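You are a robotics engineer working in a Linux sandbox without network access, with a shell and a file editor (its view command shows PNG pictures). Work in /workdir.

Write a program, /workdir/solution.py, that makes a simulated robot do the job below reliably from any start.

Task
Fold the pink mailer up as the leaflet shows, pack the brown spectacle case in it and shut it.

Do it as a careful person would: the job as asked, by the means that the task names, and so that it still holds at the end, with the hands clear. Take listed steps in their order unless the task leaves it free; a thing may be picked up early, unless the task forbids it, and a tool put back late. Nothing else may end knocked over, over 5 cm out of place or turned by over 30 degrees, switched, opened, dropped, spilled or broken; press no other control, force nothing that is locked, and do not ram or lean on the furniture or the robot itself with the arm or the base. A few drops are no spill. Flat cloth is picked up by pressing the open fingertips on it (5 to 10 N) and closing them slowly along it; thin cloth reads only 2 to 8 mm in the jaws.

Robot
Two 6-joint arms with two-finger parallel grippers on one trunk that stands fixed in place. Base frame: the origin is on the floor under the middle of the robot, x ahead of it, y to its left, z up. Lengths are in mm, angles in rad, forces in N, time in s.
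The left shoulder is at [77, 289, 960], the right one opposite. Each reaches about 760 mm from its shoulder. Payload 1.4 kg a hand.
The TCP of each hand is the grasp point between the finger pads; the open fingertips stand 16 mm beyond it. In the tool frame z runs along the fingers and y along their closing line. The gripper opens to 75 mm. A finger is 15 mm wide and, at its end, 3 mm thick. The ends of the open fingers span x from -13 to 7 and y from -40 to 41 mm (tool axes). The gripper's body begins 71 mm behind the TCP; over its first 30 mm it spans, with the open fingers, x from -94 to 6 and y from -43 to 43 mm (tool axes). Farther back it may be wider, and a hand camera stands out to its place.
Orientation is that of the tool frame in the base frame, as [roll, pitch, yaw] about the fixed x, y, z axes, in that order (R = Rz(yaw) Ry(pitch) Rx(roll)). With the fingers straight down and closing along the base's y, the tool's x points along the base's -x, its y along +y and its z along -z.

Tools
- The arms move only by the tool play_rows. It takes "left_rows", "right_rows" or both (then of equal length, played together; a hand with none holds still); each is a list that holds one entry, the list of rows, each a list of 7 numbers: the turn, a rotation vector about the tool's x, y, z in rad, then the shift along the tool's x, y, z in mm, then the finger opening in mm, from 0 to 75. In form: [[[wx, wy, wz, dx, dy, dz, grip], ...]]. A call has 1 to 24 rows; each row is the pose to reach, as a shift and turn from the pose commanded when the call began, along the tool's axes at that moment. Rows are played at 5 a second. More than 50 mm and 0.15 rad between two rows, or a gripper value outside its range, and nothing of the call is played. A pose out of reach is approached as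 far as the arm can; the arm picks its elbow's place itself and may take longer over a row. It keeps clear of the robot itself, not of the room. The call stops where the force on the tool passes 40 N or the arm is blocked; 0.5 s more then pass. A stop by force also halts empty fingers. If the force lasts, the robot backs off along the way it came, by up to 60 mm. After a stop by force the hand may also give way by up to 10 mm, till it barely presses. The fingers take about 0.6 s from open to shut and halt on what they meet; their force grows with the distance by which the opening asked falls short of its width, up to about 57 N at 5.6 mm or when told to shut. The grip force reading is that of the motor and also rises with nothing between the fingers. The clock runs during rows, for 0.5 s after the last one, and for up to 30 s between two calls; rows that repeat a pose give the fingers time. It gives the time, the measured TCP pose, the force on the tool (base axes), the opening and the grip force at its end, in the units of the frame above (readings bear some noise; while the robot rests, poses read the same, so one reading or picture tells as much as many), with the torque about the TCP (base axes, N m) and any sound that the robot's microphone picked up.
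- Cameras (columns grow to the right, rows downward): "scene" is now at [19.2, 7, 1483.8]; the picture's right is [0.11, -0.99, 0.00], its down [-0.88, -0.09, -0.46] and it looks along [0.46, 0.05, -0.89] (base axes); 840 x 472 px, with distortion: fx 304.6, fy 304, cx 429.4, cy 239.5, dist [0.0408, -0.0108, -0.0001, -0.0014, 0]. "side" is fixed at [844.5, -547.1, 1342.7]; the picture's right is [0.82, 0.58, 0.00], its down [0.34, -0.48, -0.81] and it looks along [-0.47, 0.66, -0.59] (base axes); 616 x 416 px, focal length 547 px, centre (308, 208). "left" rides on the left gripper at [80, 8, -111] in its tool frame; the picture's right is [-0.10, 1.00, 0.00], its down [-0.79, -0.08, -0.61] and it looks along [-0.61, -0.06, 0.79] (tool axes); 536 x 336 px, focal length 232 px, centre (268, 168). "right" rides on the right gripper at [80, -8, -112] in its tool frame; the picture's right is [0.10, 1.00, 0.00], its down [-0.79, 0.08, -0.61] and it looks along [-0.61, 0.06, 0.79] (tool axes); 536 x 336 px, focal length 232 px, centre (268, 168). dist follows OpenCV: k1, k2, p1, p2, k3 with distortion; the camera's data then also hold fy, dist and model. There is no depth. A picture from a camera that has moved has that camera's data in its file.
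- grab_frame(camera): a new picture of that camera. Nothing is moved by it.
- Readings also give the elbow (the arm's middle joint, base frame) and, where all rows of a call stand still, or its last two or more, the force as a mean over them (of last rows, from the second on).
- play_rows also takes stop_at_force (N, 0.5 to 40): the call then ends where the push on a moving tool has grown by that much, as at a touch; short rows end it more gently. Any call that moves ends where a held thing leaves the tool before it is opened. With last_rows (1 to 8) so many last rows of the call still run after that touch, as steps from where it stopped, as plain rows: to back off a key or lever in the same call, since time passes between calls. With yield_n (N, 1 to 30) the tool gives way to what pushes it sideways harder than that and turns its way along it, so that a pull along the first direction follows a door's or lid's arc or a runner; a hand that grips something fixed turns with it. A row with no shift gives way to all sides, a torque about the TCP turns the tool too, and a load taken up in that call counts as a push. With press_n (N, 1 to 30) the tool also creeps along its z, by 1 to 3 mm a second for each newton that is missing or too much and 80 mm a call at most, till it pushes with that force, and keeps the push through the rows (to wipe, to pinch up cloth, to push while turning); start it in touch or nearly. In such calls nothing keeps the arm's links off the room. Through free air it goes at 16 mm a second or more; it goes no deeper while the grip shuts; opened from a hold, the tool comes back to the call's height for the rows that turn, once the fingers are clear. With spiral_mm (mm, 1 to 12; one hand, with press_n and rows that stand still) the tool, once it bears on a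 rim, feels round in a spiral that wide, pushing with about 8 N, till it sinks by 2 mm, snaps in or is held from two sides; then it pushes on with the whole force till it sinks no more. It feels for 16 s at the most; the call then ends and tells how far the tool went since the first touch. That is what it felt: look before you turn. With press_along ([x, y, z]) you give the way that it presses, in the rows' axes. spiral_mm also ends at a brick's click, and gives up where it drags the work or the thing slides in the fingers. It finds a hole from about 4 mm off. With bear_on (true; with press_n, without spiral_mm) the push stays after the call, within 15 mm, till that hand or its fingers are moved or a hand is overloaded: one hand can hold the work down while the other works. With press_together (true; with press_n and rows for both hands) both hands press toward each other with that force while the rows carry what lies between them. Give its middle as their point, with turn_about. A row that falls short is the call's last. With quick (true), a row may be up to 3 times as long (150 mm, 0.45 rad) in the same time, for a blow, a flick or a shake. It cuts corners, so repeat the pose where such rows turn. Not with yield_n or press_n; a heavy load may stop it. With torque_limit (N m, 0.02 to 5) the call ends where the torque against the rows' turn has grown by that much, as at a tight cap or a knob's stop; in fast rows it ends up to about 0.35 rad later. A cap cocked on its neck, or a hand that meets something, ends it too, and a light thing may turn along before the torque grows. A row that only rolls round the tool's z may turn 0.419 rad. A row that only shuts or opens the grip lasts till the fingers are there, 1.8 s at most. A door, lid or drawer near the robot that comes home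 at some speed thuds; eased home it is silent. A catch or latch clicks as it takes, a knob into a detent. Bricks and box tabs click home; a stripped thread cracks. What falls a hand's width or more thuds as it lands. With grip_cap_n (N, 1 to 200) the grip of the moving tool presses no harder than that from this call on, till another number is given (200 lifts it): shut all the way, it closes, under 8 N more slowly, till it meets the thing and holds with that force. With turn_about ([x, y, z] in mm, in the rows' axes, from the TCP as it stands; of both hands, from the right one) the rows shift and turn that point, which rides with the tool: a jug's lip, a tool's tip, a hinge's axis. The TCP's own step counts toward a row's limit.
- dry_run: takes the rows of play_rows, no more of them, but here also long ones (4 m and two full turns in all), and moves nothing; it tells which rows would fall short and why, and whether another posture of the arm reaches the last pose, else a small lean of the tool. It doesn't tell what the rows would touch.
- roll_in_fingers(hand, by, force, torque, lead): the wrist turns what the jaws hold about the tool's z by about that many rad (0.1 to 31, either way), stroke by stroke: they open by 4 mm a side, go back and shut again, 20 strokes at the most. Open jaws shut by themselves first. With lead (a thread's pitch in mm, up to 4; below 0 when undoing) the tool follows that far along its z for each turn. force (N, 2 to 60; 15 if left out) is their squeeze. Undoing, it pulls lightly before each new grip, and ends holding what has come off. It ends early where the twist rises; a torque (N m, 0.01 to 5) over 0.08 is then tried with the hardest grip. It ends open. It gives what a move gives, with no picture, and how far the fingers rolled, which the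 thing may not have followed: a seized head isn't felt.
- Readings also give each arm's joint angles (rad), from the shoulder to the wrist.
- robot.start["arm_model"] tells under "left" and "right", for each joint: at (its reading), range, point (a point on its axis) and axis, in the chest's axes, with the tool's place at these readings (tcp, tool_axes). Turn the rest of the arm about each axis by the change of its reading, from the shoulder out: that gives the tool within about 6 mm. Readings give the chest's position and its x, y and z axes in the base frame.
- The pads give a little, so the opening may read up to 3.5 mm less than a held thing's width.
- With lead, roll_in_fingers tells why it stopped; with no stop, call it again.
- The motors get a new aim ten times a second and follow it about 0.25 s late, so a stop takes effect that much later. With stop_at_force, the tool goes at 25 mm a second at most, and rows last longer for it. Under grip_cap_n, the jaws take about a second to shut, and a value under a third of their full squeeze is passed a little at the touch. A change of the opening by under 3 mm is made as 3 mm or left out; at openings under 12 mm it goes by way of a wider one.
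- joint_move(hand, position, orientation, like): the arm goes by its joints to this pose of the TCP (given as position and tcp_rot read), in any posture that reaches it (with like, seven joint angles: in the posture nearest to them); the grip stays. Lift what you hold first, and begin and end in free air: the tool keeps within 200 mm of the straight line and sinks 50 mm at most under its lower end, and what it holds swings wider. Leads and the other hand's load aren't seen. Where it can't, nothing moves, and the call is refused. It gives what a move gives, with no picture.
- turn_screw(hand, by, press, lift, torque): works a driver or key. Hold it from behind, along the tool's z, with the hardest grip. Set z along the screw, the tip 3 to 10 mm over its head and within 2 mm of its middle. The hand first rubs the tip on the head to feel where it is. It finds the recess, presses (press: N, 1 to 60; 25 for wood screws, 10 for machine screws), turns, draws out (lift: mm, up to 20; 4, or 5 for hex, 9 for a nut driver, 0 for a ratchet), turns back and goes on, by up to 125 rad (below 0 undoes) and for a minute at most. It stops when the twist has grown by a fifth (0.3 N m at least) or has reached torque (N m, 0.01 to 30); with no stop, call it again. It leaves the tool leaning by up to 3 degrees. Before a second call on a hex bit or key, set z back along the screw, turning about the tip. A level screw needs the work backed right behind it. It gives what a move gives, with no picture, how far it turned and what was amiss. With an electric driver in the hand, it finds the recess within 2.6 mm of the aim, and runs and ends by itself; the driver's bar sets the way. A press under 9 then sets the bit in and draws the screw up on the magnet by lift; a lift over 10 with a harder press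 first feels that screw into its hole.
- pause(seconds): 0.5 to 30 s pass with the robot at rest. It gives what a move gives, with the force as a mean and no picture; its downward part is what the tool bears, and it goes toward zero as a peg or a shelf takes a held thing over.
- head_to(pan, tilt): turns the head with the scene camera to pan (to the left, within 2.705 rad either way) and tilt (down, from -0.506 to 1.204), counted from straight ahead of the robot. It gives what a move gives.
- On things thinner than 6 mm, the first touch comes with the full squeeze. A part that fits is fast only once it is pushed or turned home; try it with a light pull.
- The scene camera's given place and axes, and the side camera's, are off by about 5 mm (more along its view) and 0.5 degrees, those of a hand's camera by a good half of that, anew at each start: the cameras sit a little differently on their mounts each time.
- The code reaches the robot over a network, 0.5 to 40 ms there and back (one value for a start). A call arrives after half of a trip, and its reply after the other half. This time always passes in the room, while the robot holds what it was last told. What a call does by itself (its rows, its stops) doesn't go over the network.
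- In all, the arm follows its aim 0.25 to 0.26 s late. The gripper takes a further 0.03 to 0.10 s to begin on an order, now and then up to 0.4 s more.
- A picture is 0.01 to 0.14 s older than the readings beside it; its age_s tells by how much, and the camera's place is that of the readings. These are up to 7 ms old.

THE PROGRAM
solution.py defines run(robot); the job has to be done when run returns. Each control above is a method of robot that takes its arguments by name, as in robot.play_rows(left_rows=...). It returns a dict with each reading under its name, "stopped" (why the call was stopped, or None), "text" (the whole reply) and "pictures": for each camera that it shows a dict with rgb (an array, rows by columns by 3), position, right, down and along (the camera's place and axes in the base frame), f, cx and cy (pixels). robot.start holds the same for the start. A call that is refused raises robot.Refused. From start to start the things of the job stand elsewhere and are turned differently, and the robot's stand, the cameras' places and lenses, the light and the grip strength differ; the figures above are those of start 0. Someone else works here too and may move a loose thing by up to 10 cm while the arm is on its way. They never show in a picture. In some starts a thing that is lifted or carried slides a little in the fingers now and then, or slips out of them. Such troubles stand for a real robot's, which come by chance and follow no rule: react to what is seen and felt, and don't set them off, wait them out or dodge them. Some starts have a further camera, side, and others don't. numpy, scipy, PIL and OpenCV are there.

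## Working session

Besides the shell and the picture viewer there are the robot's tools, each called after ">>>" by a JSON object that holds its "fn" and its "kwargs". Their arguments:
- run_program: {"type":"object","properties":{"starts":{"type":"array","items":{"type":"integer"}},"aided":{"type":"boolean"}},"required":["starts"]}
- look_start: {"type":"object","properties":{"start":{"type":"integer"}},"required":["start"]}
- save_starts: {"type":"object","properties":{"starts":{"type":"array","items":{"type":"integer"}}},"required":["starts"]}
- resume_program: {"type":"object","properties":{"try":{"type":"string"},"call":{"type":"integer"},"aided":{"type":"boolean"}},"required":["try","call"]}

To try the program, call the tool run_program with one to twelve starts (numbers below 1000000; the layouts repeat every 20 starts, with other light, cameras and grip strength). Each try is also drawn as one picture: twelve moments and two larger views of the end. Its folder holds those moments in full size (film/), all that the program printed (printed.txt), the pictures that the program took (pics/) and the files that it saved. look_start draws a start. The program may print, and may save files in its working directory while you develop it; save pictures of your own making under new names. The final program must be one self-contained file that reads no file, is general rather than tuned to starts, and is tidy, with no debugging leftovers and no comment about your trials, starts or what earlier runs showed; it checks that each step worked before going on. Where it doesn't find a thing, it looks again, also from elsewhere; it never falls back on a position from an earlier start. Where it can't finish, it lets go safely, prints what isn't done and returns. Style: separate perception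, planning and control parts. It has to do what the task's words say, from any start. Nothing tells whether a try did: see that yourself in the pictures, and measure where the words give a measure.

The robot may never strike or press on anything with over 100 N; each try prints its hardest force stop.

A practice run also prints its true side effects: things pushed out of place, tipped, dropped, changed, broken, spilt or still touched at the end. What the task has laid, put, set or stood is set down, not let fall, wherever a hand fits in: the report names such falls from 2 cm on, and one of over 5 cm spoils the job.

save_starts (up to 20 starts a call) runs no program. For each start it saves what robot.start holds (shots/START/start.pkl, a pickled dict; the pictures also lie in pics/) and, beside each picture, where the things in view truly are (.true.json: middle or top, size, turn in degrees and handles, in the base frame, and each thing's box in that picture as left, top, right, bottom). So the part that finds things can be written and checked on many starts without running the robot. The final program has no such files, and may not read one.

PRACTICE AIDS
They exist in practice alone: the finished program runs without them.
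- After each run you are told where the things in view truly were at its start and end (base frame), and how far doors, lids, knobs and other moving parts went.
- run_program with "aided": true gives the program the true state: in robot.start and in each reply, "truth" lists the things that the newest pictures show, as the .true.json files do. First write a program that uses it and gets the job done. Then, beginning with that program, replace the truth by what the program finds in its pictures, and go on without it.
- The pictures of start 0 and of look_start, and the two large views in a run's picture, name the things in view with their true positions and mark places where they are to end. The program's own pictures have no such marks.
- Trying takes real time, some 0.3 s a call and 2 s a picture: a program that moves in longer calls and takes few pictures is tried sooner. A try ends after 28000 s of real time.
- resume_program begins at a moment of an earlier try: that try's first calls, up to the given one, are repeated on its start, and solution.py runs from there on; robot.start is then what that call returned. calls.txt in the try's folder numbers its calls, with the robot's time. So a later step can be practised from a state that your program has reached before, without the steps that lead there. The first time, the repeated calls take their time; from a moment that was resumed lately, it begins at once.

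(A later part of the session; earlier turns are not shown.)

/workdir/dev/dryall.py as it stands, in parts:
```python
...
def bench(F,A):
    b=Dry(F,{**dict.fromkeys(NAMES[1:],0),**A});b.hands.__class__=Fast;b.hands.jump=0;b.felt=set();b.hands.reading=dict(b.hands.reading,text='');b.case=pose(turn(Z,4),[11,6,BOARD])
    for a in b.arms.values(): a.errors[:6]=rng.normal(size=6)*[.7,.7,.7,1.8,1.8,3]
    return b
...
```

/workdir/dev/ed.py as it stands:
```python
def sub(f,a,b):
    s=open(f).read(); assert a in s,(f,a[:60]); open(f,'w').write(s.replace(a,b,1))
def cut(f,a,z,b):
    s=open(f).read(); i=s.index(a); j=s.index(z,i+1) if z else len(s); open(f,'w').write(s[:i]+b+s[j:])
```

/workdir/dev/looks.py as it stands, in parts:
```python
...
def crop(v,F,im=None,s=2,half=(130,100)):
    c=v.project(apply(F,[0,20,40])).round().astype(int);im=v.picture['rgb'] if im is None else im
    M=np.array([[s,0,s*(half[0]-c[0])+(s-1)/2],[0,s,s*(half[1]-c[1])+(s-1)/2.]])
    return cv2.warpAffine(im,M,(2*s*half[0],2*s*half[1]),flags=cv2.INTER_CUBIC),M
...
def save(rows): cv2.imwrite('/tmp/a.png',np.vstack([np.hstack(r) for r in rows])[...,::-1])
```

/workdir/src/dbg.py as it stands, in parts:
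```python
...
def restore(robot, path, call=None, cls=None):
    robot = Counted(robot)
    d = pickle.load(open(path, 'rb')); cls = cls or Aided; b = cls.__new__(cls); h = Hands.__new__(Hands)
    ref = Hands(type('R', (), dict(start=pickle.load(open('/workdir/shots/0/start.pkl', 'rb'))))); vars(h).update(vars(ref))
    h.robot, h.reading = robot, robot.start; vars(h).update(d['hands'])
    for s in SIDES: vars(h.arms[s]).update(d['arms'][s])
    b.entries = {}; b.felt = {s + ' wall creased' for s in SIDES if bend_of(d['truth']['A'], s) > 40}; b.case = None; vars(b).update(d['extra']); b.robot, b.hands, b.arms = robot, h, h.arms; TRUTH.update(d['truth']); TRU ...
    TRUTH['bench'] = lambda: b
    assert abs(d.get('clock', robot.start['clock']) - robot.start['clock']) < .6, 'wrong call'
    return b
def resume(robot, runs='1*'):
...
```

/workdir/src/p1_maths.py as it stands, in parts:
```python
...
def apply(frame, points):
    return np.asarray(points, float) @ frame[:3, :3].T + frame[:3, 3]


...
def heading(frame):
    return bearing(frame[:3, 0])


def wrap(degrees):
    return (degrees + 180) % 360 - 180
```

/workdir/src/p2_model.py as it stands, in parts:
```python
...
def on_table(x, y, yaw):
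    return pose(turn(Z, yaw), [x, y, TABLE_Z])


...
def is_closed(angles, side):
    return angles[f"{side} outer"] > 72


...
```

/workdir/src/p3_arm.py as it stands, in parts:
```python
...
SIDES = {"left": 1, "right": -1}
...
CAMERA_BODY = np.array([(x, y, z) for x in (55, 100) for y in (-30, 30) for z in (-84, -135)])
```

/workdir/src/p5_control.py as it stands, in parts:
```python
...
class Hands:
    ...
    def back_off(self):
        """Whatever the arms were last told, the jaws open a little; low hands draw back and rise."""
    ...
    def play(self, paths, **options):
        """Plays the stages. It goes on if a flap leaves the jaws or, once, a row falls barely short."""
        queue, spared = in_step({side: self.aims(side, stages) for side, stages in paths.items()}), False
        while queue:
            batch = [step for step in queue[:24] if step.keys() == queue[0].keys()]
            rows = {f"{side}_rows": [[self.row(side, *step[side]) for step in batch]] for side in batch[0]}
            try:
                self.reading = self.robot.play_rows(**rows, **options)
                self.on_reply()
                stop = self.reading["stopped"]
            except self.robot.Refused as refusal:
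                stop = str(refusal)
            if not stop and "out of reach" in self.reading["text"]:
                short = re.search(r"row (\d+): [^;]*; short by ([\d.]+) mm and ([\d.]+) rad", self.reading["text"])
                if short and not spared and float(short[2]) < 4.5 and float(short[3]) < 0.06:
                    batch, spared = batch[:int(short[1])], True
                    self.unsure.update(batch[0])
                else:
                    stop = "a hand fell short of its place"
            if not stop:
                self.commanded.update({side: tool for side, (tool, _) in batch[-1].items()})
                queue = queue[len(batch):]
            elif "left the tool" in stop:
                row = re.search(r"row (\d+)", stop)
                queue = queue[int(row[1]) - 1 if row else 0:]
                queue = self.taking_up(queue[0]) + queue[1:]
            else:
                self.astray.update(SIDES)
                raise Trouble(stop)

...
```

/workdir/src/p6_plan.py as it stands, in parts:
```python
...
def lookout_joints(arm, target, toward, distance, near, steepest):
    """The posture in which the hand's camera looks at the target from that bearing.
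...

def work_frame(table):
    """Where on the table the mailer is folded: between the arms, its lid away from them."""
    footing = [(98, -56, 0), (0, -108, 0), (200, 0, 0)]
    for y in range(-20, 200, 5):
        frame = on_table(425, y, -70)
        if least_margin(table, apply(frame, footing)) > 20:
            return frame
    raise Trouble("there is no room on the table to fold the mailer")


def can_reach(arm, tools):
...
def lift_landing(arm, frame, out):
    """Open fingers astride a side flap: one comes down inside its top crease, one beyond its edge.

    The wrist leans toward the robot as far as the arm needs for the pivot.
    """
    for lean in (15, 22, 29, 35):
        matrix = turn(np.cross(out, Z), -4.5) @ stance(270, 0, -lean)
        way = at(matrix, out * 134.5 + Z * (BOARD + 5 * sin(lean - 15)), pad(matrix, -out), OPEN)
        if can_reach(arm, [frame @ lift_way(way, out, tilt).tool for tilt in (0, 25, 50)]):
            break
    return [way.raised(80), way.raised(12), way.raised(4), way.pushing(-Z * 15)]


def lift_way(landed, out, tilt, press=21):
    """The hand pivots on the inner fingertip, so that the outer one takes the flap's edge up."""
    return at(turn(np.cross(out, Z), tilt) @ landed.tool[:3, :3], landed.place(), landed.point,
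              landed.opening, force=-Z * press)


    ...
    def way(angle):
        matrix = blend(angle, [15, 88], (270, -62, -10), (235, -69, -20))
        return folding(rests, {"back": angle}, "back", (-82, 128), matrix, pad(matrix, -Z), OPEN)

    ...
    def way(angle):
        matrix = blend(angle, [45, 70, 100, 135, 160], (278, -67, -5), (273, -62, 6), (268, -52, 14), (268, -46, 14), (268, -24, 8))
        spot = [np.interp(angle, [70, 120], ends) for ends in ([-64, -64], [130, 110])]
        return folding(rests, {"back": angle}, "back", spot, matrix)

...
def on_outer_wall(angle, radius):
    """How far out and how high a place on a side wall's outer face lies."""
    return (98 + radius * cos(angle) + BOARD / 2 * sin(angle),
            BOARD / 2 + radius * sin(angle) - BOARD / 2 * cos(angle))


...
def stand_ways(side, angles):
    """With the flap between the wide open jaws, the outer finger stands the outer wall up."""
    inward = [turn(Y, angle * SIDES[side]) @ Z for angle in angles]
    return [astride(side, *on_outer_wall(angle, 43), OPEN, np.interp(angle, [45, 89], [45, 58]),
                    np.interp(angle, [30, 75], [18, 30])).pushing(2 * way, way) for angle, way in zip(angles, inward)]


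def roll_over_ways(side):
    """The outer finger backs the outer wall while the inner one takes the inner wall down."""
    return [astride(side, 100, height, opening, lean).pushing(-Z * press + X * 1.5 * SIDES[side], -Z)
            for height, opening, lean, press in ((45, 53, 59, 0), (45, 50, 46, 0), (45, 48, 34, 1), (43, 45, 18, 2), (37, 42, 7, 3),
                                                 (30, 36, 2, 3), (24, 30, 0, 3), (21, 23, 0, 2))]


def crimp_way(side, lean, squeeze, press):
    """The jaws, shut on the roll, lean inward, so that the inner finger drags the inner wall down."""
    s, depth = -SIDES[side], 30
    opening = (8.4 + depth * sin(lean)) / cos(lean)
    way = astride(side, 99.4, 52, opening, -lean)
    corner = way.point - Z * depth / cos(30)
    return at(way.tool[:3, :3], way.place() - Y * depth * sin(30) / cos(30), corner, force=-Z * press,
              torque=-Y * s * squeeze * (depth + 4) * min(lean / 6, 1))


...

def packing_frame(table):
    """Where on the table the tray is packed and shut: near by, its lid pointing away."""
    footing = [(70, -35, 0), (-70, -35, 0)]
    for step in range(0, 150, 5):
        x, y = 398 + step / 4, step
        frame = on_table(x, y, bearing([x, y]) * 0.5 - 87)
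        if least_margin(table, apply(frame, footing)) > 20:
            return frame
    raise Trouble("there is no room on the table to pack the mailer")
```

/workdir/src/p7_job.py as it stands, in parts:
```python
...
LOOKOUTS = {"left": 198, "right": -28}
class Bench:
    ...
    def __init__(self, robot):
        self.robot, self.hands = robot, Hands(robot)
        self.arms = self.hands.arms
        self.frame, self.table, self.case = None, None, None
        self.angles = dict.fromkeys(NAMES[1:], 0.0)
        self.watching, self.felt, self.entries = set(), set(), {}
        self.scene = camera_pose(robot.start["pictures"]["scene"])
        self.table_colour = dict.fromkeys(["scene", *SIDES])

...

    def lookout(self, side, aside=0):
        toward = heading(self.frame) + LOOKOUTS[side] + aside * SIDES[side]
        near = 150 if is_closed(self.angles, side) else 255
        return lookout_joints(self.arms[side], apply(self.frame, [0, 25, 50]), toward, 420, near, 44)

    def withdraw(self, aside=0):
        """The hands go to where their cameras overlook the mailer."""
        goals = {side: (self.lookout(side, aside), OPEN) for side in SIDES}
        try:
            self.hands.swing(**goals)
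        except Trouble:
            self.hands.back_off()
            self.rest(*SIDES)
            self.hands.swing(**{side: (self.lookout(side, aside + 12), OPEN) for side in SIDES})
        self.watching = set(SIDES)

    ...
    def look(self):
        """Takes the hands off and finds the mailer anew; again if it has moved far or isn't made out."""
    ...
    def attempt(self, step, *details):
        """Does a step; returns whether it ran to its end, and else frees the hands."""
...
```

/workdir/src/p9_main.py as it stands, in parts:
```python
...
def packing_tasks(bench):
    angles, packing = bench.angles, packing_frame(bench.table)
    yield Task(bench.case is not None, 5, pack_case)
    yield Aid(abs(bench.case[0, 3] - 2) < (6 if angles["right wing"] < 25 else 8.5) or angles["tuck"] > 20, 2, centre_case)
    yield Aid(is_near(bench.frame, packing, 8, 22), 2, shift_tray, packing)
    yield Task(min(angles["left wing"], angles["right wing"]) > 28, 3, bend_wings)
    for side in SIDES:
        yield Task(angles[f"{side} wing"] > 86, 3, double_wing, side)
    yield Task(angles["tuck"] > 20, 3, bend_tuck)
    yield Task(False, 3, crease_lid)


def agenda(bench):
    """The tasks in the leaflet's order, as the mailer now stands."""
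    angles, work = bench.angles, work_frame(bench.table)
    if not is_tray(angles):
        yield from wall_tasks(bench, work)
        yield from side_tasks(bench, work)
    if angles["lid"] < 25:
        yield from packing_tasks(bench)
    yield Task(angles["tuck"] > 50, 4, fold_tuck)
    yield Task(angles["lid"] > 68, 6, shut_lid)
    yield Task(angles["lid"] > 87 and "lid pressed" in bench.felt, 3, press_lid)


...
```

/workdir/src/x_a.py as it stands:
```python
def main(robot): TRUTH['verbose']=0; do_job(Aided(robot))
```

>>> {"fn": "run_program", "kwargs": {"starts": [32,33,34], "aided": true}}

```text
start 32: the program ran to its end; ended at 1188 s after 682 calls; force stops 0; side effects: none; picture: runs/118_start32/film.png
truly, at the start (base frame, mm): pink mailer middle [407.0, 110.0, 741.0], turned -17.0 degrees; brown spectacle case middle [624.0, -93.0, 756.0], turned -149.0 degrees; pink mailer inside top [408.0, 114.0, 743.0], turned -17.0 degrees; pink mailer left outer wall middle [289.0, 147.0, 741.0], turned to -0.0 degrees (shut 90.0, open 0.0); pink mailer left wall top middle [261.0, 155.0, 741.0], turned to 0.0 degrees (shut 90.0, open 0.0); pink mailer left inner wall middle [234.0, 164.0, 741.0], turned to 0.0 degrees (shut 90.0, open 0.0); pink mailer left back ear middle [317.0, 223.0, 741.0], turned to 0.0 degrees (shut 90.0, open 0.0); pink mailer left front ear middle [269.0, 68.0, 741.0], turned to -0.0 degrees (shut 90.0, open 0.0); pink mailer back wall middle [431.0, 189.0, 741.0], turned to -0.0 degrees (shut 90.0, open 0.0); pink mailer left lid wing middle [355.0, 298.0, 741.0], turned to 0.0 degrees (shut 90.0, open 0.0); pink mailer front wall middle [383.0, 32.0, 741.0], turned to 0.0 degrees (shut 90.0, open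 0.0); pink mailer lid middle [455.0, 265.0, 741.0], turned to -0.0 degrees (shut 90.0, open 0.0); pink mailer right outer wall middle [526.0, 73.0, 741.0], turned to -0.0 degrees (shut 90.0, open 0.0); pink mailer right back ear middle [545.0, 152.0, 741.0], turned to 0.0 degrees (shut 90.0, open 0.0); pink mailer tuck flap middle [478.0, 339.0, 741.0], turned to -0.0 degrees (shut 90.0, open 0.0); pink mailer right front ear middle [497.0, -2.0, 741.0], turned to -0.0 degrees (shut 90.0, open 0.0)
truly, at the end (base frame, mm): pink mailer middle [391.0, -3.0, 741.0], turned -92.0 degrees; brown spectacle case middle [400.0, -4.0, 759.0], turned -95.0 degrees; pink mailer inside top [395.0, -3.0, 743.0], turned -92.0 degrees; pink mailer right wall top middle [387.0, -98.0, 793.0], turned to 81.7 degrees (shut 90.0, open 0.0); pink mailer left wall top middle [394.0, 92.0, 792.0], turned to 91.7 degrees (shut 90.0, open 0.0); pink mailer right front ear middle [355.0, -97.0, 766.0], turned to 89.5 degrees (shut 90.0, open 0.0); pink mailer left front ear middle [362.0, 94.0, 766.0], turned to 89.5 degrees (shut 90.0, open 0.0); pink mailer right outer wall middle [387.0, -101.0, 767.0], turned to 89.5 degrees (shut 90.0, open 0.0); pink mailer right inner wall middle [387.0, -94.0, 768.0], turned to 97.4 degrees (shut 90.0, open 0.0); pink mailer left outer wall middle [394.0, 96.0, 767.0], turned to 89.5 degrees (shut 90.0, open 0.0); pink mailer right lid wing middle [387.0, -88.0, 772.0], turned to 96.3 degrees (shut 90.0, open 0.0); pink mailer left inner wall middle [394.0, 89.0, 767.0], turned to 87.5 degrees (shut 90.0, open 0.0); pink mailer left lid wing middle [393.0, 82.0, 772.0], turned to 96.6 degrees (shut 90.0, open 0.0); pink mailer right back ear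 middle [418.0, -99.0, 765.0], turned to 89.5 degrees (shut 90.0, open 0.0); pink mailer left back ear middle [425.0, 91.0, 765.0], turned to 89.5 degrees (shut 90.0, open 0.0); leaflet middle [654.0, 378.0, 873.0], turned -37.0 degrees
truly, parts that move: pink mailer left outer wall turns from 90 (shut) to 0 (open) degrees: -0 at the start, -4.4 to 90.5 on the way, 89.5 at the end; pink mailer left wall top turns from 90 (shut) to 0 (open) degrees: 0 at the start, -0.3 to 99 on the way, 91.7 at the end; pink mailer left inner wall turns from 90 (shut) to 0 (open) degrees: 0 at the start, 0 to 102.7 on the way, 87.5 at the end; pink mailer left back ear turns from 90 (shut) to 0 (open) degrees: 0 at the start, -20 to 157.4 on the way, 89.5 at the end; pink mailer left front ear turns from 90 (shut) to 0 (open) degrees: -0 at the start, -76.3 to 163.1 on the way, 89.5 at the end; pink mailer back wall turns from 90 (shut) to 0 (open) degrees: -0 at the start, -0 to 143.7 on the way, 91.4 at the end; pink mailer left lid wing turns from 90 (shut) to 0 (open) degrees: 0 at the start, 0 to 172 on the way, 96.6 at the end; pink mailer front wall turns from 90 (shut) to 0 (open) degrees: 0 at the start, -0.1 to 160.3 on the way, 89.1 at the end

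start 33: the program ran to its end; ended at 118 s after 64 calls; force stops 0; side effects: none; picture: runs/118_start33/film.png
truly, at the start (base frame, mm): pink mailer middle [273.0, 143.0, 741.0], turned -55.0 degrees; brown spectacle case middle [574.0, -26.0, 756.0], turned -160.0 degrees; pink mailer inside top [276.0, 145.0, 743.0], turned -55.0 degrees; pink mailer back wall middle [340.0, 190.0, 741.0], turned to -0.0 degrees (shut 90.0, open 0.0); pink mailer left back ear middle [269.0, 287.0, 741.0], turned to 0.0 degrees (shut 90.0, open 0.0); pink mailer lid middle [405.0, 237.0, 741.0], turned to -0.0 degrees (shut 90.0, open 0.0); pink mailer left lid wing middle [345.0, 324.0, 741.0], turned to 0.0 degrees (shut 90.0, open 0.0); pink mailer left outer wall middle [201.0, 244.0, 741.0], turned to -0.0 degrees (shut 90.0, open 0.0); pink mailer left wall top middle [184.0, 267.0, 741.0], turned to 0.0 degrees (shut 90.0, open 0.0); pink mailer tuck flap middle [468.0, 281.0, 741.0], turned to -0.0 degrees (shut 90.0, open 0.0); pink mailer left inner wall middle [168.0, 290.0, 741.0], turned to 0.0 degrees (shut 90.0, open 0.0); pink mailer right back ear middle [408.0, 92.0, 741.0], turned to 0.0 degrees (shut 90.0, open 0.0); pink mailer right lid wing middle [468.0, 152.0, 741.0], turned to 0.0 degrees (shut 90.0, open 0.0); pink mailer front wall middle [206.0, 95.0, 741.0], turned to 0.0 degrees (shut 90.0, open 0.0); pink mailer left front ear middle [138.0, 193.0, 741.0], turned to -0.0 degrees (shut 90.0, open 0.0); pink mailer right outer wall middle [345.0, 42.0, 741.0], turned to -0.0 degrees (shut 90.0, open 0.0)
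truly, at the end (base frame, mm): pink mailer middle [273.0, 143.0, 741.0], turned -55.0 degrees; brown spectacle case middle [608.0, -297.0, 756.0], turned -179.0 degrees; pink mailer inside top [276.0, 145.0, 743.0], turned -55.0 degrees; pink mailer left front ear middle [138.0, 193.0, 741.0], turned to -0.0 degrees (shut 90.0, open 0.0); pink mailer left wall top middle [184.0, 267.0, 741.0], turned to 0.0 degrees (shut 90.0, open 0.0); pink mailer left inner wall middle [168.0, 290.0, 741.0], turned to 0.0 degrees (shut 90.0, open 0.0); pink mailer left outer wall middle [201.0, 244.0, 741.0], turned to -0.0 degrees (shut 90.0, open 0.0); pink mailer front wall middle [206.0, 95.0, 741.0], turned to 0.0 degrees (shut 90.0, open 0.0); pink mailer left back ear middle [269.0, 287.0, 741.0], turned to 0.0 degrees (shut 90.0, open 0.0); pink mailer back wall middle [340.0, 190.0, 741.0], turned to -0.0 degrees (shut 90.0, open 0.0); pink mailer left lid wing middle [345.0, 324.0, 741.0], turned to 0.0 degrees (shut 90.0, open 0.0); pink mailer right front ear middle [276.0, -2.0, 741.0], turned to -0.0 degrees (shut 90.0, open 0.0); pink mailer right inner wall middle [378.0, -5.0, 741.0], turned to 0.0 degrees (shut 90.0, open 0.0); pink mailer right wall top middle [361.0, 18.0, 741.0], turned to 0.0 degrees (shut 90.0, open 0.0); pink mailer right outer wall middle [345.0, 42.0, 741.0], turned to -0.0 degrees (shut 90.0, open 0.0); pink mailer lid middle [405.0, 237.0, 741.0], turned to -0.0 degrees (shut 90.0, open 0.0)
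truly, parts that move: pink mailer back wall turns from 90 (shut) to 0 (open) degrees: -0 at the start, -0 to -0 on the way, -0 at the end; pink mailer left back ear turns from 90 (shut) to 0 (open) degrees: 0 at the start, 0 to 0 on the way, 0 at the end; pink mailer lid turns from 90 (shut) to 0 (open) degrees: -0 at the start, -0 to -0 on the way, -0 at the end; pink mailer left lid wing turns from 90 (shut) to 0 (open) degrees: 0 at the start, 0 to 0 on the way, 0 at the end; pink mailer left outer wall turns from 90 (shut) to 0 (open) degrees: -0 at the start, -0 to -0 on the way, -0 at the end; pink mailer left wall top turns from 90 (shut) to 0 (open) degrees: 0 at the start, 0 to 0 on the way, 0 at the end; pink mailer tuck flap turns from 90 (shut) to 0 (open) degrees: -0 at the start, -0 to -0 on the way, -0 at the end; pink mailer left inner wall turns from 90 (shut) to 0 (open) degrees: 0 at the start, 0 to 0 on the way, 0 at the end

start 34: the program ran to its end; ended at 284 s after 169 calls; force stops 0; side effects: none; picture: runs/118_start34/film.png
truly, at the start (base frame, mm): pink mailer middle [319.0, 26.0, 741.0], turned -57.0 degrees; brown spectacle case middle [522.0, -162.0, 756.0], turned 66.0 degrees; pink mailer inside top [322.0, 28.0, 743.0], turned -57.0 degrees; pink mailer left back ear middle [320.0, 170.0, 741.0], turned to 0.0 degrees (shut 90.0, open 0.0); pink mailer back wall middle [387.0, 71.0, 741.0], turned to -0.0 degrees (shut 90.0, open 0.0); pink mailer left outer wall middle [251.0, 129.0, 741.0], turned to -0.0 degrees (shut 90.0, open 0.0); pink mailer left wall top middle [235.0, 154.0, 741.0], turned to 0.0 degrees (shut 90.0, open 0.0); pink mailer left lid wing middle [398.0, 204.0, 741.0],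 turned to 0.0 degrees (shut 90.0, open 0.0); pink mailer left inner wall middle [219.0, 177.0, 741.0], turned to 0.0 degrees (shut 90.0, open 0.0); pink mailer lid middle [454.0, 115.0, 741.0], turned to -0.0 degrees (shut 90.0, open 0.0); pink mailer left front ear middle [186.0, 81.0, 741.0], turned to -0.0 degrees (shut 90.0, open 0.0); pink mailer front wall middle [250.0, -19.0, 741.0], turned to 0.0 degrees (shut 90.0, open 0.0); pink mailer right back ear middle [452.0, -30.0, 741.0], turned to 0.0 degrees (shut 90.0, open 0.0); pink mailer right outer wall middle [387.0, -78.0, 741.0], turned to -0.0 degrees (shut 90.0, open 0.0); pink mailer tuck flap middle [519.0, 157.0, 741.0], turned to -0.0 degrees (shut 90.0, open 0.0); pink mailer right lid wing middle [514.0, 28.0, 741.0], turned to 0.0 degrees (shut 90.0, open 0.0)
truly, at the end (base frame, mm): pink mailer middle [419.0, -24.0, 742.0], turned -70.0 degrees; brown spectacle case middle [624.0, -305.0, 756.0], turned 0.0 degrees; pink mailer inside top [423.0, -23.0, 743.0], turned -70.0 degrees; pink mailer left inner wall middle [358.0, 146.0, 742.0], turned to 0.0 degrees (shut 90.0, open 0.0); pink mailer right front ear middle [384.0, -164.0, 742.0], turned to 0.0 degrees (shut 90.0, open 0.0); pink mailer left wall top middle [368.0, 120.0, 742.0], turned to 0.0 degrees (shut 90.0, open 0.0); pink mailer right inner wall middle [481.0, -194.0, 742.0], turned to 0.1 degrees (shut 90.0, open 0.0); pink mailer left front ear middle [303.0, 61.0, 742.0], turned to 0.0 degrees (shut 90.0, open 0.0); pink mailer right wall top middle [471.0, -168.0, 742.0], turned to -0.1 degrees (shut 90.0, open 0.0); pink mailer left outer wall middle [377.0, 93.0, 742.0], turned to -0.0 degrees (shut 90.0, open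 0.0); pink mailer right outer wall middle [461.0, -141.0, 742.0], turned to 0.0 degrees (shut 90.0, open 0.0); pink mailer left back ear middle [455.0, 116.0, 742.0], turned to 0.0 degrees (shut 90.0, open 0.0); pink mailer right back ear middle [536.0, -109.0, 742.0], turned to 0.0 degrees (shut 90.0, open 0.0); pink mailer front wall middle [342.0, -52.0, 742.0], turned to 0.0 degrees (shut 90.0, open 0.0); pink mailer left lid wing middle [538.0, 131.0, 742.0], turned to 0.0 degrees (shut 90.0, open 0.0); pink mailer back wall middle [497.0, 4.0, 742.0], turned to -0.0 degrees (shut 90.0, open 0.0)
truly, parts that move: pink mailer left back ear turns from 90 (shut) to 0 (open) degrees: 0 at the start, 0 to 0 on the way, 0 at the end; pink mailer back wall turns from 90 (shut) to 0 (open) degrees: -0 at the start, -0 to -0 on the way, -0 at the end; pink mailer left outer wall turns from 90 (shut) to 0 (open) degrees: -0 at the start, -0 to -0 on the way, -0 at the end; pink mailer left wall top turns from 90 (shut) to 0 (open) degrees: 0 at the start, 0 to 0 on the way, 0 at the end; pink mailer left lid wing turns from 90 (shut) to 0 (open) degrees: 0 at the start, 0 to 0 on the way, 0 at the end; pink mailer left inner wall turns from 90 (shut) to 0 (open) degrees: 0 at the start, 0 to 0 on the way, 0 at the end; pink mailer lid turns from 90 (shut) to 0 (open) degrees: -0 at the start, -0 to -0 on the way, 0 at the end; pink mailer left front ear turns from 90 (shut) to 0 (open) degrees: -0 at the start, -0 to -0 on the way, 0 at the end
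```

```bash
cd /workdir; ./odd 118
```

```text
=== 118_start32
 calibrated [8, 8] 0.92
1@61 409,111,-17 [0 2 -2]
    packed [2 7 19] 0 seen [3 7 1]
=== 118_start33
 calibrated [7, 8] 0.87
 !! t106 ["left hand out of reach, : row 10 (row 10: the arm would meet the robot's body; short by 6.0 mm and 0.017 rad)"]
 !! t118 ["left hand out of reach, : row 3 (row 3: the arm would meet the robot's body; short by 5.0 mm and 0.035 rad)"]
 TROUBLE a hand fell short of its place
=== 118_start34
 calibrated [8, 8] 0.91
1@60 316,32,-54 [0 2 0]
 !! t147 ["left hand out of reach, : row 2 (row 2: the arm would meet the robot's body; short by 13.0 mm and 0.052 rad)"]
 lift_side_flap: a hand fell short of its place
3@90 lift side flap left 1 422,-15,-68 [0 0 0]
 !! t166 ["left hand out of reach, : row 2 (row 2: the arm would meet the robot's body; short by 16.0 mm and 0.052 rad)"]
 lift_side_flap: a hand fell short of its place
4@101 lift side flap left 2 422,-15,-68 [0 0 0]
 !! t184 ["left hand out of reach, : row 2 (row 2: the arm would meet the robot's body; short by 17.0 mm and 0.052 rad)"]
 lift_side_flap: a hand fell short of its place
5@112 lift side flap left 3 421,-14,-68 [0 -1 0]
 !! t203 ["left hand out of reach, : row 2 (row 2: the arm would meet the robot's body; short by 17.0 mm and 0.052 rad)"]
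 lift_side_flap: a hand fell short of its place
6@123 lift side flap left 4 421,-14,-68 [0 0 -1]
 !! t222 ["left hand out of reach, : row 2 (row 2: the arm would meet the robot's body; short by 19.0 mm and 0.052 rad)"]
 lift_side_flap: a hand fell short of its place
7@134 lift side flap left 5 421,-14,-68 [0 0 0]
 !! t240 ["left hand out of reach, : row 2 (row 2: the arm would meet the robot's body; short by 18.0 mm and 0.052 rad)"]
 lift_side_flap: a hand fell short of its place
8@145 lift side flap left 6 420,-14,-68 [0 0 0]
 !! t258 ["left hand out of reach, : row 1 (row 1: the arm would meet the robot's body; short by 3.0 mm and 0.017 rad)"]
 !! t259 ["left hand out of reach, : row 1 (row 1: the arm would meet the robot's body; short by 18.0 mm and 0.052 rad)"]
 lift_side_flap: a hand fell short of its place
9@157 lift side flap left 7 420,-14,-68 [0 0 -1]
 !! t277 ["left hand out of reach, : row 1 (row 1: the arm would meet the robot's body; short by 3.0 mm and 0.017 rad)"]
 !! t278 ["left hand out of reach, : row 1 (row 1: the arm would meet the robot's body; short by 18.0 mm and 0.052 rad)"]
 lift_side_flap: a hand fell short of its place
10@169 lift side flap left 8 419,-13,-68 [0 -1 0]
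 TROUBLE the step 'lift side flap left' doesn't succeed
```

```bash
cd /workdir; ./brief 118_start32 | grep -v '~~' | sed -n 3,22p | cut -c1-130; ./step 118_start32 'close side wall right 1' 120 | grep -v '~~'; cd runs/117_start32/pics; python3 - <<'E'
import glob
from PIL import Image,ImageDraw
fs=sorted(glob.glob('*scene.png'))[-12:]
ims=[Image.open(f).convert('RGB').crop((340,130,560,300)).resize((385,298),Image.LANCZOS) for f in fs]
W=Image.new('RGB',(385*4,298*3))
for k,i in enumerate(ims): ImageDraw.Draw(i).text((3,3),fs[k],fill=(0,255,0)); W.paste(i,(k%4*385,k//4*298))
W.save('/tmp/a.png')
E
```

```text
    case [625 -96] 30 goal [630 -249] [624.0, -93.0, 756.0] -149.0 0
    case [628 -254] 6 goal [630 -249] [628.0, -252.0, 756.0] -174.0 0
1@61 409,111,-17 [0 2 -2]    
2@80 slide blank 1 433,20,-60 [0 0 0]    
3@99 slide blank 2 430,11,-68 [0 1 0]    
4@116 lift side flap left 1 429,11,-67 [0 0 -1] LI=19   
5@133 lift side flap right 1 428,13,-68 [0 -2 0] RI=20   
6@154 lift front wall 1 443,18,-65 [3 1 16] front=23   
7@175 scoop back wall 1 445,17,-66 [-1 1 1] front=17 back=44   
8@205 raise back wall 1 451,16,-69 [-3 4 4] back=80 LBE=-6 RBE=-6   
9@234 raise front wall 1 451,15,-69 [0 1 0] front=87 LFE=-37 RFE=-36   
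10@245 shift tray 1 425,9,-71 [-1 1 0]    
11@281 fold ears left 1 424,9,-71 [0 -1 -1] front=76 back=70 LFE=86 LBE=82   
12@317 fold ears right 1 424,8,-71 [0 1 0] back=67 RFE=83 RBE=81   
13@349 crease side wall right 1 424,8,-71 [0 0 -1] RI=12 RO=28 RT=44   
14@367 square walls 1 419,6,-71 [0 0 -5] front=87 back=80 RO=22   
    !! t727 ['heard: click, click']
15@412 close side wall right 1 427,10,-74 [-3 -1 9] back=88 RO=89 RT=84 RI=95 RFE=90 RBE=90   
16@448 crease side wall left 1 427,12,-75 [0 1 0] LI=13 LO=26 LT=45   
    !! t850 ['heard: click, click']
>> close side wall right 1
  .r [135 0 23] err [-3 0 1] F2-1 box [0 -1 0] front=88 RO=39
  .r [127 0 31] err [-1 1 -2] F2-0 box [0 -1 0] front=86 RO=53 RFE=84
  .r [119 0 35] err [3 0 -6] F2+1 box [0 -1 0] back=79 RBE=82 RO=64 RFE=85
  .r [102 0 42] err [0 0 -2] F2+1 box [0 -1 0] back=78 RBE=93 RO=90 RFE=91
  .r [100 1 49] err [-1 1 4] F2+1 box [0 -1 0] RFE=90
  .r [101 1 49] err [0 1 4] F2+2 box [0 -1 0] RBE=92
  .r [100 1 49] err [-2 1 4] F2+3 box [0 -1 0] RBE=93 RI=14
  .r [98 1 49] err [-3 1 6] F2+4 box [0 -1 0] RBE=94 RT=53 RI=22
  .r [97 1 49] err [-4 1 12] F3+6 box [0 -1 0] RBE=95 RT=60 RFE=91 RI=29
  .r [97 1 48] err [-5 1 18] F3+6 box [0 -1 0] RBE=96 RT=62 RFE=94 RI=33
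  .r [97 0 48] err [-4 0 24] F3+6 box [0 -1 0] RBE=97 RT=64 RFE=98 RI=36
  .r [97 1 47] err [-4 1 26] F2+6 box [0 -1 0] RBE=98 RT=66 RFE=101 RI=38
squeeze r tip [129 2 48] err [-4 2 26] rot 1 f [-1 -6 16] w16/8N box [0 -1 0] back=79 RBE=95 front=84 RO=89 RT=69 RFE=89
squeeze r tip [131 2 48] err [-2 2 26] rot 1 f [1 -7 15] w9/31N box [0 -1 0] RT=64 RFE=93 RI=77
  !! t727 ['heard: click, click']
crimp20 r tip [102 20 47] err [2 20 26] rot 8 f [-5 -1 17] w7/41N box [2 4 18] back=83 RBE=90 RT=80 RFE=90 RI=100
LOOK15 call 412 t742 at 427,10,-74 moved [-3 -1 9] vs [1 2 2] 0.87 front=87 back=88 LI=21 LFE=86 LBE=82 RO=89 RT=84 RI=9
```

View /tmp/a.png

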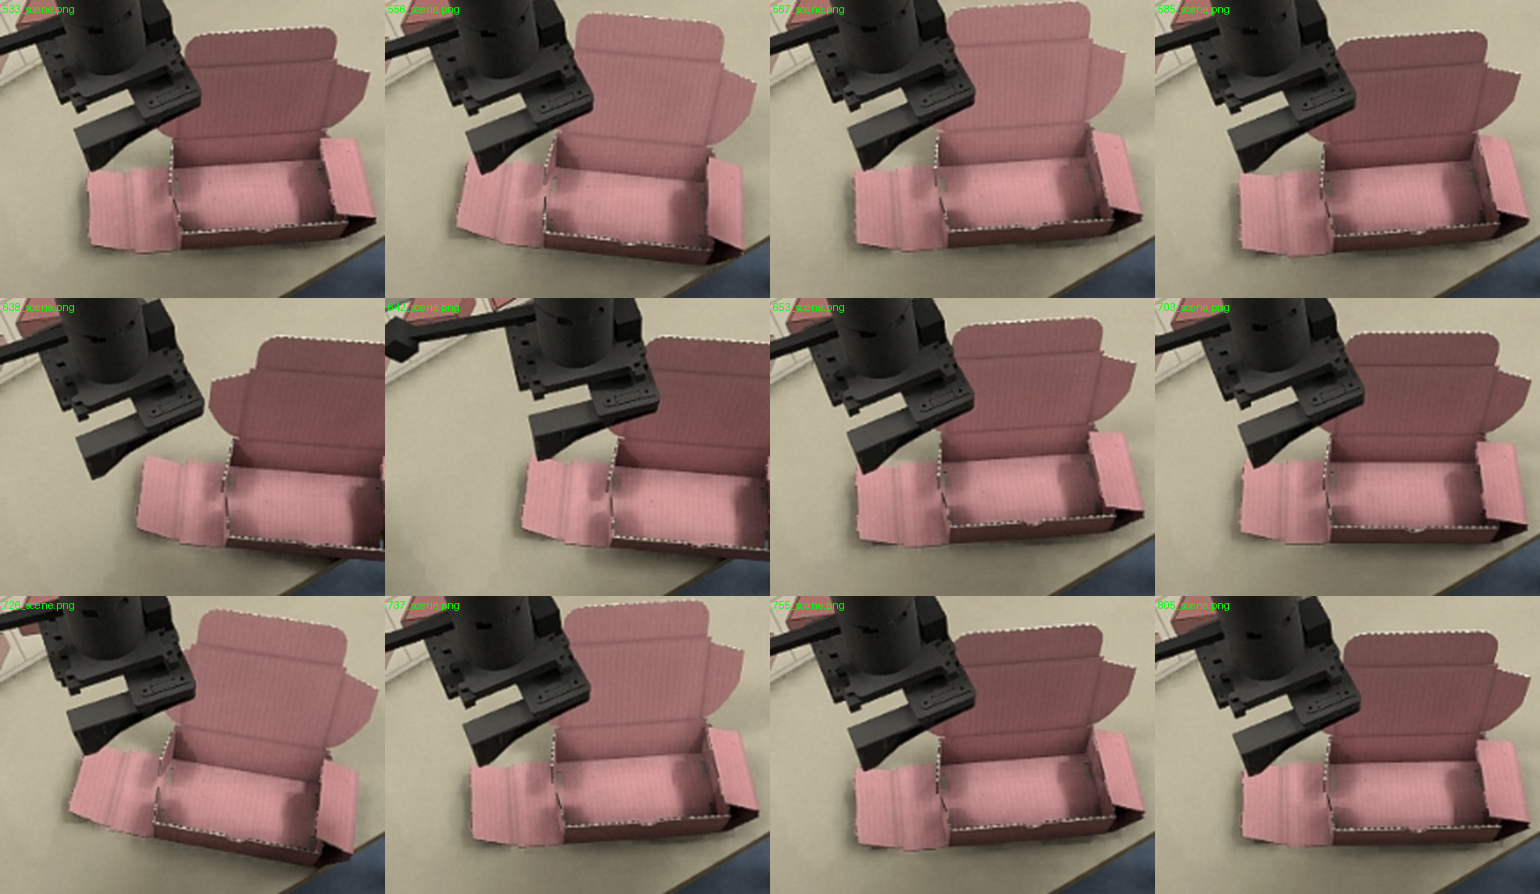

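```bash
cd /workdir/src; cat > /tmp/e.py <<'E'
exec(open('/workdir/dev/ed.py').read())
cut('p6_plan.py','            for height, opening, lean, press in ((45','def crimp_way','''            for height, opening, lean, press in ((38, 56, 59, 0), (38, 53, 46, 0), (39, 50, 34, 1), (39, 46, 18, 2),
                                                 (35, 42, 7, 3), (29, 36, 2, 3), (24, 30, 0, 3), (21, 23, 0, 2))]


''')
sub('p6_plan.py','on_outer_wall(angle, 43)','on_outer_wall(angle, 44 - angle / 15)')
sub('p6_plan.py','''        if can_reach(arm, [frame @ lift_way(way, out, tilt).tool for tilt in (0, 25, 50)]):
''','''        if (can_reach(arm, [frame @ lift_way(way, out, tilt).tool for tilt in (0, 25, 50)])
                or apply(frame @ way.tool, CAMERA_BODY)[:, 0].min() < 270):
''')
sub('p6_plan.py','as far as the arm needs for the pivot.','as far as the arm needs for the pivot and the camera has room.')
cut('p7_job.py','    def lookout(self','    def withdraw','''    def lookout(self, side, aside=0):
        toward = np.clip(wrap(heading(self.frame) + 75), -25, 25) - 75 + LOOKOUTS[side] + aside * SIDES[side]
        near = 150 if is_closed(self.angles, side) else 255
        target = np.clip(apply(self.frame, [0, 25, 50]), [400, -90, 0], [520, 190, np.inf])
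        return lookout_joints(self.arms[side], target, toward, 420, near, 44)

''')
E
python3 /tmp/e.py; grep -n "def wrap" -A3 p1_maths.py; cat > x_b.py <<'E'
def main(robot):
    b = resume(robot)
    b.attempt(close_side_wall,'left' if is_closed(b.angles,'right') else 'right'); b.look()
E
./mk x_b.py
```

```text
90:def wrap(degrees):
91-    return (degrees + 180) % 360 - 180
92-
```

>>> {"fn": "resume_program", "kwargs": {"try": "118_start32", "call": 367, "aided": true}}

```text
start 32: the program ran to its end; ended at 737 s after 43 calls; force stops 0; side effects: none; picture: runs/119_start32/film.png
truly, at the start (base frame, mm): pink mailer middle [407.0, 110.0, 741.0], turned -17.0 degrees; brown spectacle case middle [624.0, -93.0, 756.0], turned -149.0 degrees; pink mailer inside top [408.0, 114.0, 743.0], turned -17.0 degrees; pink mailer left outer wall middle [289.0, 147.0, 741.0], turned to -0.0 degrees (shut 90.0, open 0.0); pink mailer left wall top middle [261.0, 155.0, 741.0], turned to 0.0 degrees (shut 90.0, open 0.0); pink mailer left inner wall middle [234.0, 164.0, 741.0], turned to 0.0 degrees (shut 90.0, open 0.0); pink mailer left back ear middle [317.0, 223.0, 741.0], turned to 0.0 degrees (shut 90.0, open 0.0); pink mailer left front ear middle [269.0, 68.0, 741.0], turned to -0.0 degrees (shut 90.0, open 0.0); pink mailer back wall middle [431.0, 189.0, 741.0], turned to -0.0 degrees (shut 90.0, open 0.0); pink mailer left lid wing middle [355.0, 298.0, 741.0], turned to 0.0 degrees (shut 90.0, open 0.0); pink mailer front wall middle [383.0, 32.0, 741.0], turned to 0.0 degrees (shut 90.0, open 0.0); pink mailer lid middle [455.0, 265.0, 741.0], turned to -0.0 degrees (shut 90.0, open 0.0); pink mailer right outer wall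 middle [526.0, 73.0, 741.0], turned to -0.0 degrees (shut 90.0, open 0.0); pink mailer right back ear middle [545.0, 152.0, 741.0], turned to 0.0 degrees (shut 90.0, open 0.0); pink mailer tuck flap middle [478.0, 339.0, 741.0], turned to -0.0 degrees (shut 90.0, open 0.0); pink mailer right front ear middle [497.0, -2.0, 741.0], turned to -0.0 degrees (shut 90.0, open 0.0)
truly, at the end (base frame, mm): pink mailer middle [418.0, 3.0, 741.0], turned -71.0 degrees; brown spectacle case middle [628.0, -252.0, 756.0], turned -174.0 degrees; pink mailer inside top [422.0, 4.0, 743.0], turned -71.0 degrees; pink mailer left lid wing middle [441.0, 122.0, 849.0], turned to 1.4 degrees (shut 90.0, open 0.0); pink mailer right lid wing middle [509.0, -78.0, 849.0], turned to 1.3 degrees (shut 90.0, open 0.0); pink mailer tuck flap middle [478.0, 23.0, 924.0], turned to 0.0 degrees (shut 90.0, open 0.0); pink mailer left front ear middle [355.0, 84.0, 767.0], turned to 85.9 degrees (shut 90.0, open 0.0); pink mailer left inner wall middle [360.0, 172.0, 751.0], turned to 20.9 degrees (shut 90.0, open 0.0); pink mailer right wall top middle [449.0, -87.0, 793.0], turned to 81.3 degrees (shut 90.0, open 0.0); pink mailer left back ear middle [418.0, 107.0, 767.0], turned to 81.7 degrees (shut 90.0, open 0.0); pink mailer left wall top middle [368.0, 147.0, 742.0], turned to 0.7 degrees (shut 90.0, open 0.0); pink mailer lid middle [475.0, 22.0, 847.0], turned to 0.6 degrees (shut 90.0, open 0.0); pink mailer left outer wall middle [378.0, 120.0, 742.0], turned to 0.0 degrees (shut 90.0, open 0.0); pink mailer right front ear middle [417.0, -98.0, 767.0], turned to 89.5 degrees (shut 90.0, open 0.0); pink mailer right outer wall middle [450.0, -91.0, 767.0], turned to 89.5 degrees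 (shut 90.0, open 0.0); pink mailer right inner wall middle [447.0, -84.0, 769.0], turned to 97.8 degrees (shut 90.0, open 0.0)
truly, parts that move: pink mailer left outer wall turns from 90 (shut) to 0 (open) degrees: -0 at the start, -4.4 to 11.1 on the way, 0 at the end; pink mailer left wall top turns from 90 (shut) to 0 (open) degrees: 0 at the start, -0.3 to 9.4 on the way, 0.7 at the end; pink mailer left inner wall turns from 90 (shut) to 0 (open) degrees: 0 at the start, 0 to 50.4 on the way, 20.9 at the end; pink mailer left back ear turns from 90 (shut) to 0 (open) degrees: 0 at the start, -20 to 157.4 on the way, 81.7 at the end; pink mailer left front ear turns from 90 (shut) to 0 (open) degrees: -0 at the start, -76.3 to 163.1 on the way, 85.9 at the end; pink mailer back wall turns from 90 (shut) to 0 (open) degrees: -0 at the start, -0 to 143.7 on the way, 87.3 at the end; pink mailer left lid wing turns from 90 (shut) to 0 (open) degrees: 0 at the start, 0 to 14.2 on the way, 1.4 at the end; pink mailer front wall turns from 90 (shut) to 0 (open) degrees: 0 at the start, -0.1 to 160.3 on the way, 87.5 at the end
```

>>> {"fn": "resume_program", "kwargs": {"try": "110_start20", "call": 474, "aided": true}}

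```text
start 20: the program ran to its end; ended at 872 s after 48 calls; force stops 0; side effects: none; picture: runs/120_start20/film.png
truly, at the start (base frame, mm): pink mailer middle [401.0, 27.0, 741.0], turned -80.0 degrees; brown spectacle case middle [606.0, -123.0, 756.0], turned -175.0 degrees; pink mailer inside top [405.0, 28.0, 743.0], turned -80.0 degrees; pink mailer left front ear middle [301.0, 131.0, 741.0], turned to -0.0 degrees (shut 90.0, open 0.0); pink mailer left outer wall middle [380.0, 149.0, 741.0], turned to -0.0 degrees (shut 90.0, open 0.0); pink mailer left wall top middle [375.0, 178.0, 741.0], turned to 0.0 degrees (shut 90.0, open 0.0); pink mailer left inner wall middle [370.0, 206.0, 741.0], turned to 0.0 degrees (shut 90.0, open 0.0); pink mailer front wall middle [321.0, 13.0, 741.0], turned to 0.0 degrees (shut 90.0, open 0.0); pink mailer left back ear middle [460.0, 159.0, 741.0], turned to 0.0 degrees (shut 90.0, open 0.0); pink mailer back wall middle [482.0, 42.0, 741.0], turned to -0.0 degrees (shut 90.0, open 0.0); pink mailer right front ear middle [342.0, -104.0, 741.0], turned to -0.0 degrees (shut 90.0, open 0.0); pink mailer left lid wing middle [544.0, 160.0, 741.0], turned to 0.0 degrees (shut 90.0, open 0.0); pink mailer right outer wall middle [423.0, -95.0, 741.0], turned to -0.0 degrees (shut 90.0, open 0.0); pink mailer lid middle [561.0, 56.0, 741.0], turned to -0.0 degrees (shut 90.0, open 0.0); pink mailer right wall top middle [428.0, -123.0, 741.0], turned to 0.0 degrees (shut 90.0, open 0.0); pink mailer right back ear middle [501.0, -76.0, 741.0], turned to 0.0 degrees (shut 90.0, open 0.0)
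truly, at the end (base frame, mm): pink mailer middle [426.0, -48.0, 741.0], turned -72.0 degrees; brown spectacle case middle [610.0, -294.0, 756.0], turned -178.0 degrees; pink mailer inside top [430.0, -47.0, 743.0], turned -72.0 degrees; pink mailer left lid wing middle [448.0, 70.0, 849.0], turned to -2.6 degrees (shut 90.0, open 0.0); pink mailer right lid wing middle [514.0, -130.0, 849.0], turned to 1.2 degrees (shut 90.0, open 0.0); pink mailer tuck flap middle [481.0, -30.0, 924.0], turned to 0.0 degrees (shut 90.0, open 0.0); pink mailer right wall top middle [456.0, -138.0, 793.0], turned to 76.9 degrees (shut 90.0, open 0.0); pink mailer left wall top middle [396.0, 42.0, 793.0], turned to 83.5 degrees (shut 90.0, open 0.0); pink mailer right outer wall middle [457.0, -142.0, 767.0], turned to 89.6 degrees (shut 90.0, open 0.0); pink mailer right inner wall middle [455.0, -135.0, 769.0], turned to 102.0 degrees (shut 90.0, open 0.0); pink mailer lid middle [481.0, -30.0, 847.0], turned to 0.5 degrees (shut 90.0, open 0.0); pink mailer left outer wall middle [395.0, 45.0, 767.0], turned to 89.5 degrees (shut 90.0, open 0.0); pink mailer left inner wall middle [397.0, 39.0, 768.0], turned to 95.6 degrees (shut 90.0, open 0.0); pink mailer front wall middle [373.0, -66.0, 767.0], turned to 91.2 degrees (shut 90.0, open 0.0); pink mailer back wall middle [480.0, -30.0, 767.0], turned to 89.0 degrees (shut 90.0, open 0.0); leaflet middle [679.0, 277.0, 873.0], turned -44.0 degrees
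truly, parts that move: pink mailer left front ear turns from 90 (shut) to 0 (open) degrees: -0 at the start, -0 to 110.3 on the way, 89.5 at the end; pink mailer left outer wall turns from 90 (shut) to 0 (open) degrees: -0 at the start, -0 to 90.7 on the way, 89.5 at the end; pink mailer left wall top turns from 90 (shut) to 0 (open) degrees: 0 at the start, -0.3 to 85.1 on the way, 83.5 at the end; pink mailer left inner wall turns from 90 (shut) to 0 (open) degrees: 0 at the start, 0 to 131.1 on the way, 95.6 at the end; pink mailer front wall turns from 90 (shut) to 0 (open) degrees: 0 at the start, 0 to 91.5 on the way, 91.2 at the end; pink mailer left back ear turns from 90 (shut) to 0 (open) degrees: 0 at the start, 0 to 90.3 on the way, 89.5 at the end; pink mailer back wall turns from 90 (shut) to 0 (open) degrees: -0 at the start, -0 to 89 on the way, 89 at the end; pink mailer right front ear turns from 90 (shut) to 0 (open) degrees: -0 at the start, -0 to 90 on the way, 89.5 at the end
```

```bash
cd /workdir; cat runs/119*/out.txt runs/120*/out.txt | grep -v '~~' | cut -c1-140
```

```text
resumed /workdir/runs/118_start32/s14.pkl
  .r [134 1 23] err [-3 1 2] F2-1 box [0 -1 0] RO=40
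  .r [127 1 29] err [0 1 -2] F2-0 box [0 -1 0] front=86 RO=52 RFE=84
  .r [119 1 34] err [5 1 -4] F2+1 box [0 -1 0] back=79 RBE=82 RO=62 RFE=85
  .r [103 1 38] err [2 1 -2] F2+1 box [0 -1 0] back=78 RBE=88 RO=86 RFE=89
  .r [102 1 38] err [1 1 0] F2+0 box [0 -1 0] RO=88
  .r [103 2 39] err [2 2 1] F2+0 box [0 -1 0] RI=14
  .r [101 2 39] err [0 2 0] F2+0 box [0 -1 0] RBE=93 RO=90 RT=50 RI=20
  .r [100 1 38] err [-1 1 -1] F2+0 box [0 -1 0] RBE=96 RT=62 RI=30
  .r [100 1 36] err [-1 1 1] F3+0 box [0 -1 0] RBE=97 RT=68 RI=41
  .r [99 1 32] err [-2 2 3] F3+1 box [0 -1 0] RBE=94 RO=90 RT=66 RI=60
  .r [99 2 28] err [-2 2 4] F3+2 box [0 -1 0] RO=90 RT=64 RI=77
  .r [98 2 26] err [-3 2 5] F2+3 box [0 -1 0] RBE=93 RT=63 RFE=92 RI=91
squeeze r tip [132 3 24] err [0 3 2] rot 1 f [0 1 1] w10/12N box [0 -1 0] back=81 RBE=90 front=85 RO=90 RT=64 RFE=90 RI=113
squeeze r tip [132 3 24] err [0 3 2] rot 1 f [-2 1 1] w9/29N box [0 -1 0] RI=116
  !! t722 ['heard: click, click']
crimp12 r tip [100 1 23] err [1 1 2] rot 0 f [1 -2 11] w12/54N box [0 1 0] RT=80 RI=101
LOOK15 call 410 t737 at 420,4,-71 moved [0 2 0] vs [0 2 0] 0.88 front=86 back=87 LI=21 LFE=86 LBE=82 RO=90 RT=81 RI=98 RFE=90 RBE=90 cpu3 ER
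resumed /workdir/runs/110_start20/s15.pkl
  .l [-121 4 34] err [11 6 11] F2-2 box [-1 -2 0] LO=57 RI=102
  .l [-123 -2 31] err [-1 -1 -1] F2-2 box [-1 -2 0] LO=53
  .l [-115 -2 33] err [-4 -1 -5] F2-0 box [-1 -2 0] LO=65 LBE=87
  .l [-100 -2 35] err [-3 -1 -4] F2+0 box [-1 -2 0] LFE=90 LO=90 LBE=90
  .l [-101 -3 34] err [-3 -2 -4] F2+0 box [-1 -2 0] LO=88
  .l [-100 -1 35] err [-2 1 -3] F2+0 box [-1 -2 0] RO=90
  .l [-102 -1 34] err [-4 1 -5] F2-1 box [-1 -2 0] LO=84
  .l [-101 -1 36] err [-3 0 -3] F2-2 box [-1 -2 0] LI=80 LT=34 LO=87
  .l [-99 -1 33] err [-1 1 -2] F3-2 box [-1 -2 0] LI=85 LT=38 LO=89 RO=90
  .l [-98 -1 32] err [0 1 3] F3-2 box [-1 -2 0] LI=91 LT=43 LO=90
  .l [-100 0 25] err [-1 1 1] F3-1 box [-1 -1 0] LI=99 LT=49
  .l [-99 -1 24] err [0 0 3] F2-1 box [-1 -1 0] LI=106 LT=53
squeeze l tip [-133 0 20] err [-1 0 -2] rot 0 f [2 1 -1] w9/8N box [-1 -1 1] LI=120 LT=58
squeeze l tip [-134 0 20] err [-1 0 -2] rot 0 f [1 0 0] w8/28N box [-1 -1 1] 
  !! t856 ['heard: click, click']
crimp16 l tip [-103 -1 23] err [-4 -1 2] rot 1 f [-5 0 15] w15/57N box [-1 -2 1] LI=98 LT=83 RO=88
LOOK16 call 522 t871 at 440,-37,-70 moved [-1 4 3] vs [1 1 1] 0.77 front=91 back=89 LO=90 LT=84 LI=96 LFE=90 LBE=90 LW=-3 RO=90 RT=77 RI=102
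```

```bash
cd /workdir/src; cat > /tmp/e.py <<'E'
exec(open('/workdir/dev/ed.py').read())
sub('p5_control.py','''re.search(r"row (\\d+): [^;]*; short by''','''re.search(r"row (\\d+): ([^;]*); short by''')
sub('p5_control.py','float(short[2]) < 4.5 and float(short[3]) < 0.06','float(short[3]) < 4.5 and float(short[4]) < 0.06')
sub('p5_control.py','stop = "a hand fell short of its place"','stop = short[2] if short else "a hand fell short of its place"')
sub('p7_job.py','''            self.hands.back_off()
            return False''','''            self.hands.back_off()
            self.elbow_room = min(self.elbow_room + 10 * ("robot's body" in str(trouble)), 30)
            return False''')
sub('p7_job.py','self.frame, self.table, self.case = None, None, None','self.frame, self.table, self.case, self.elbow_room = None, None, None, 0')
sub('p6_plan.py','def work_frame(table):','def work_frame(table, farther=0):')
sub('p6_plan.py','on_table(425, y, -70)','on_table(425 + farther, y, -70)')
sub('p6_plan.py','def packing_frame(table):','def packing_frame(table, farther):')
sub('p6_plan.py','398 + step / 4, step','398 + farther + step / 4, step')
sub('p9_main.py','packing_frame(bench.table)','packing_frame(bench.table, bench.elbow_room)')
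sub('p9_main.py','bench.angles, work_frame(bench.table)','bench.angles, work_frame(bench.table, bench.elbow_room)')
sub('dbg.py',"b.case = None;","b.case = None; b.elbow_room = 0;")
E
python3 /tmp/e.py; ./mk x_a.py
```

```text
(no output)
```

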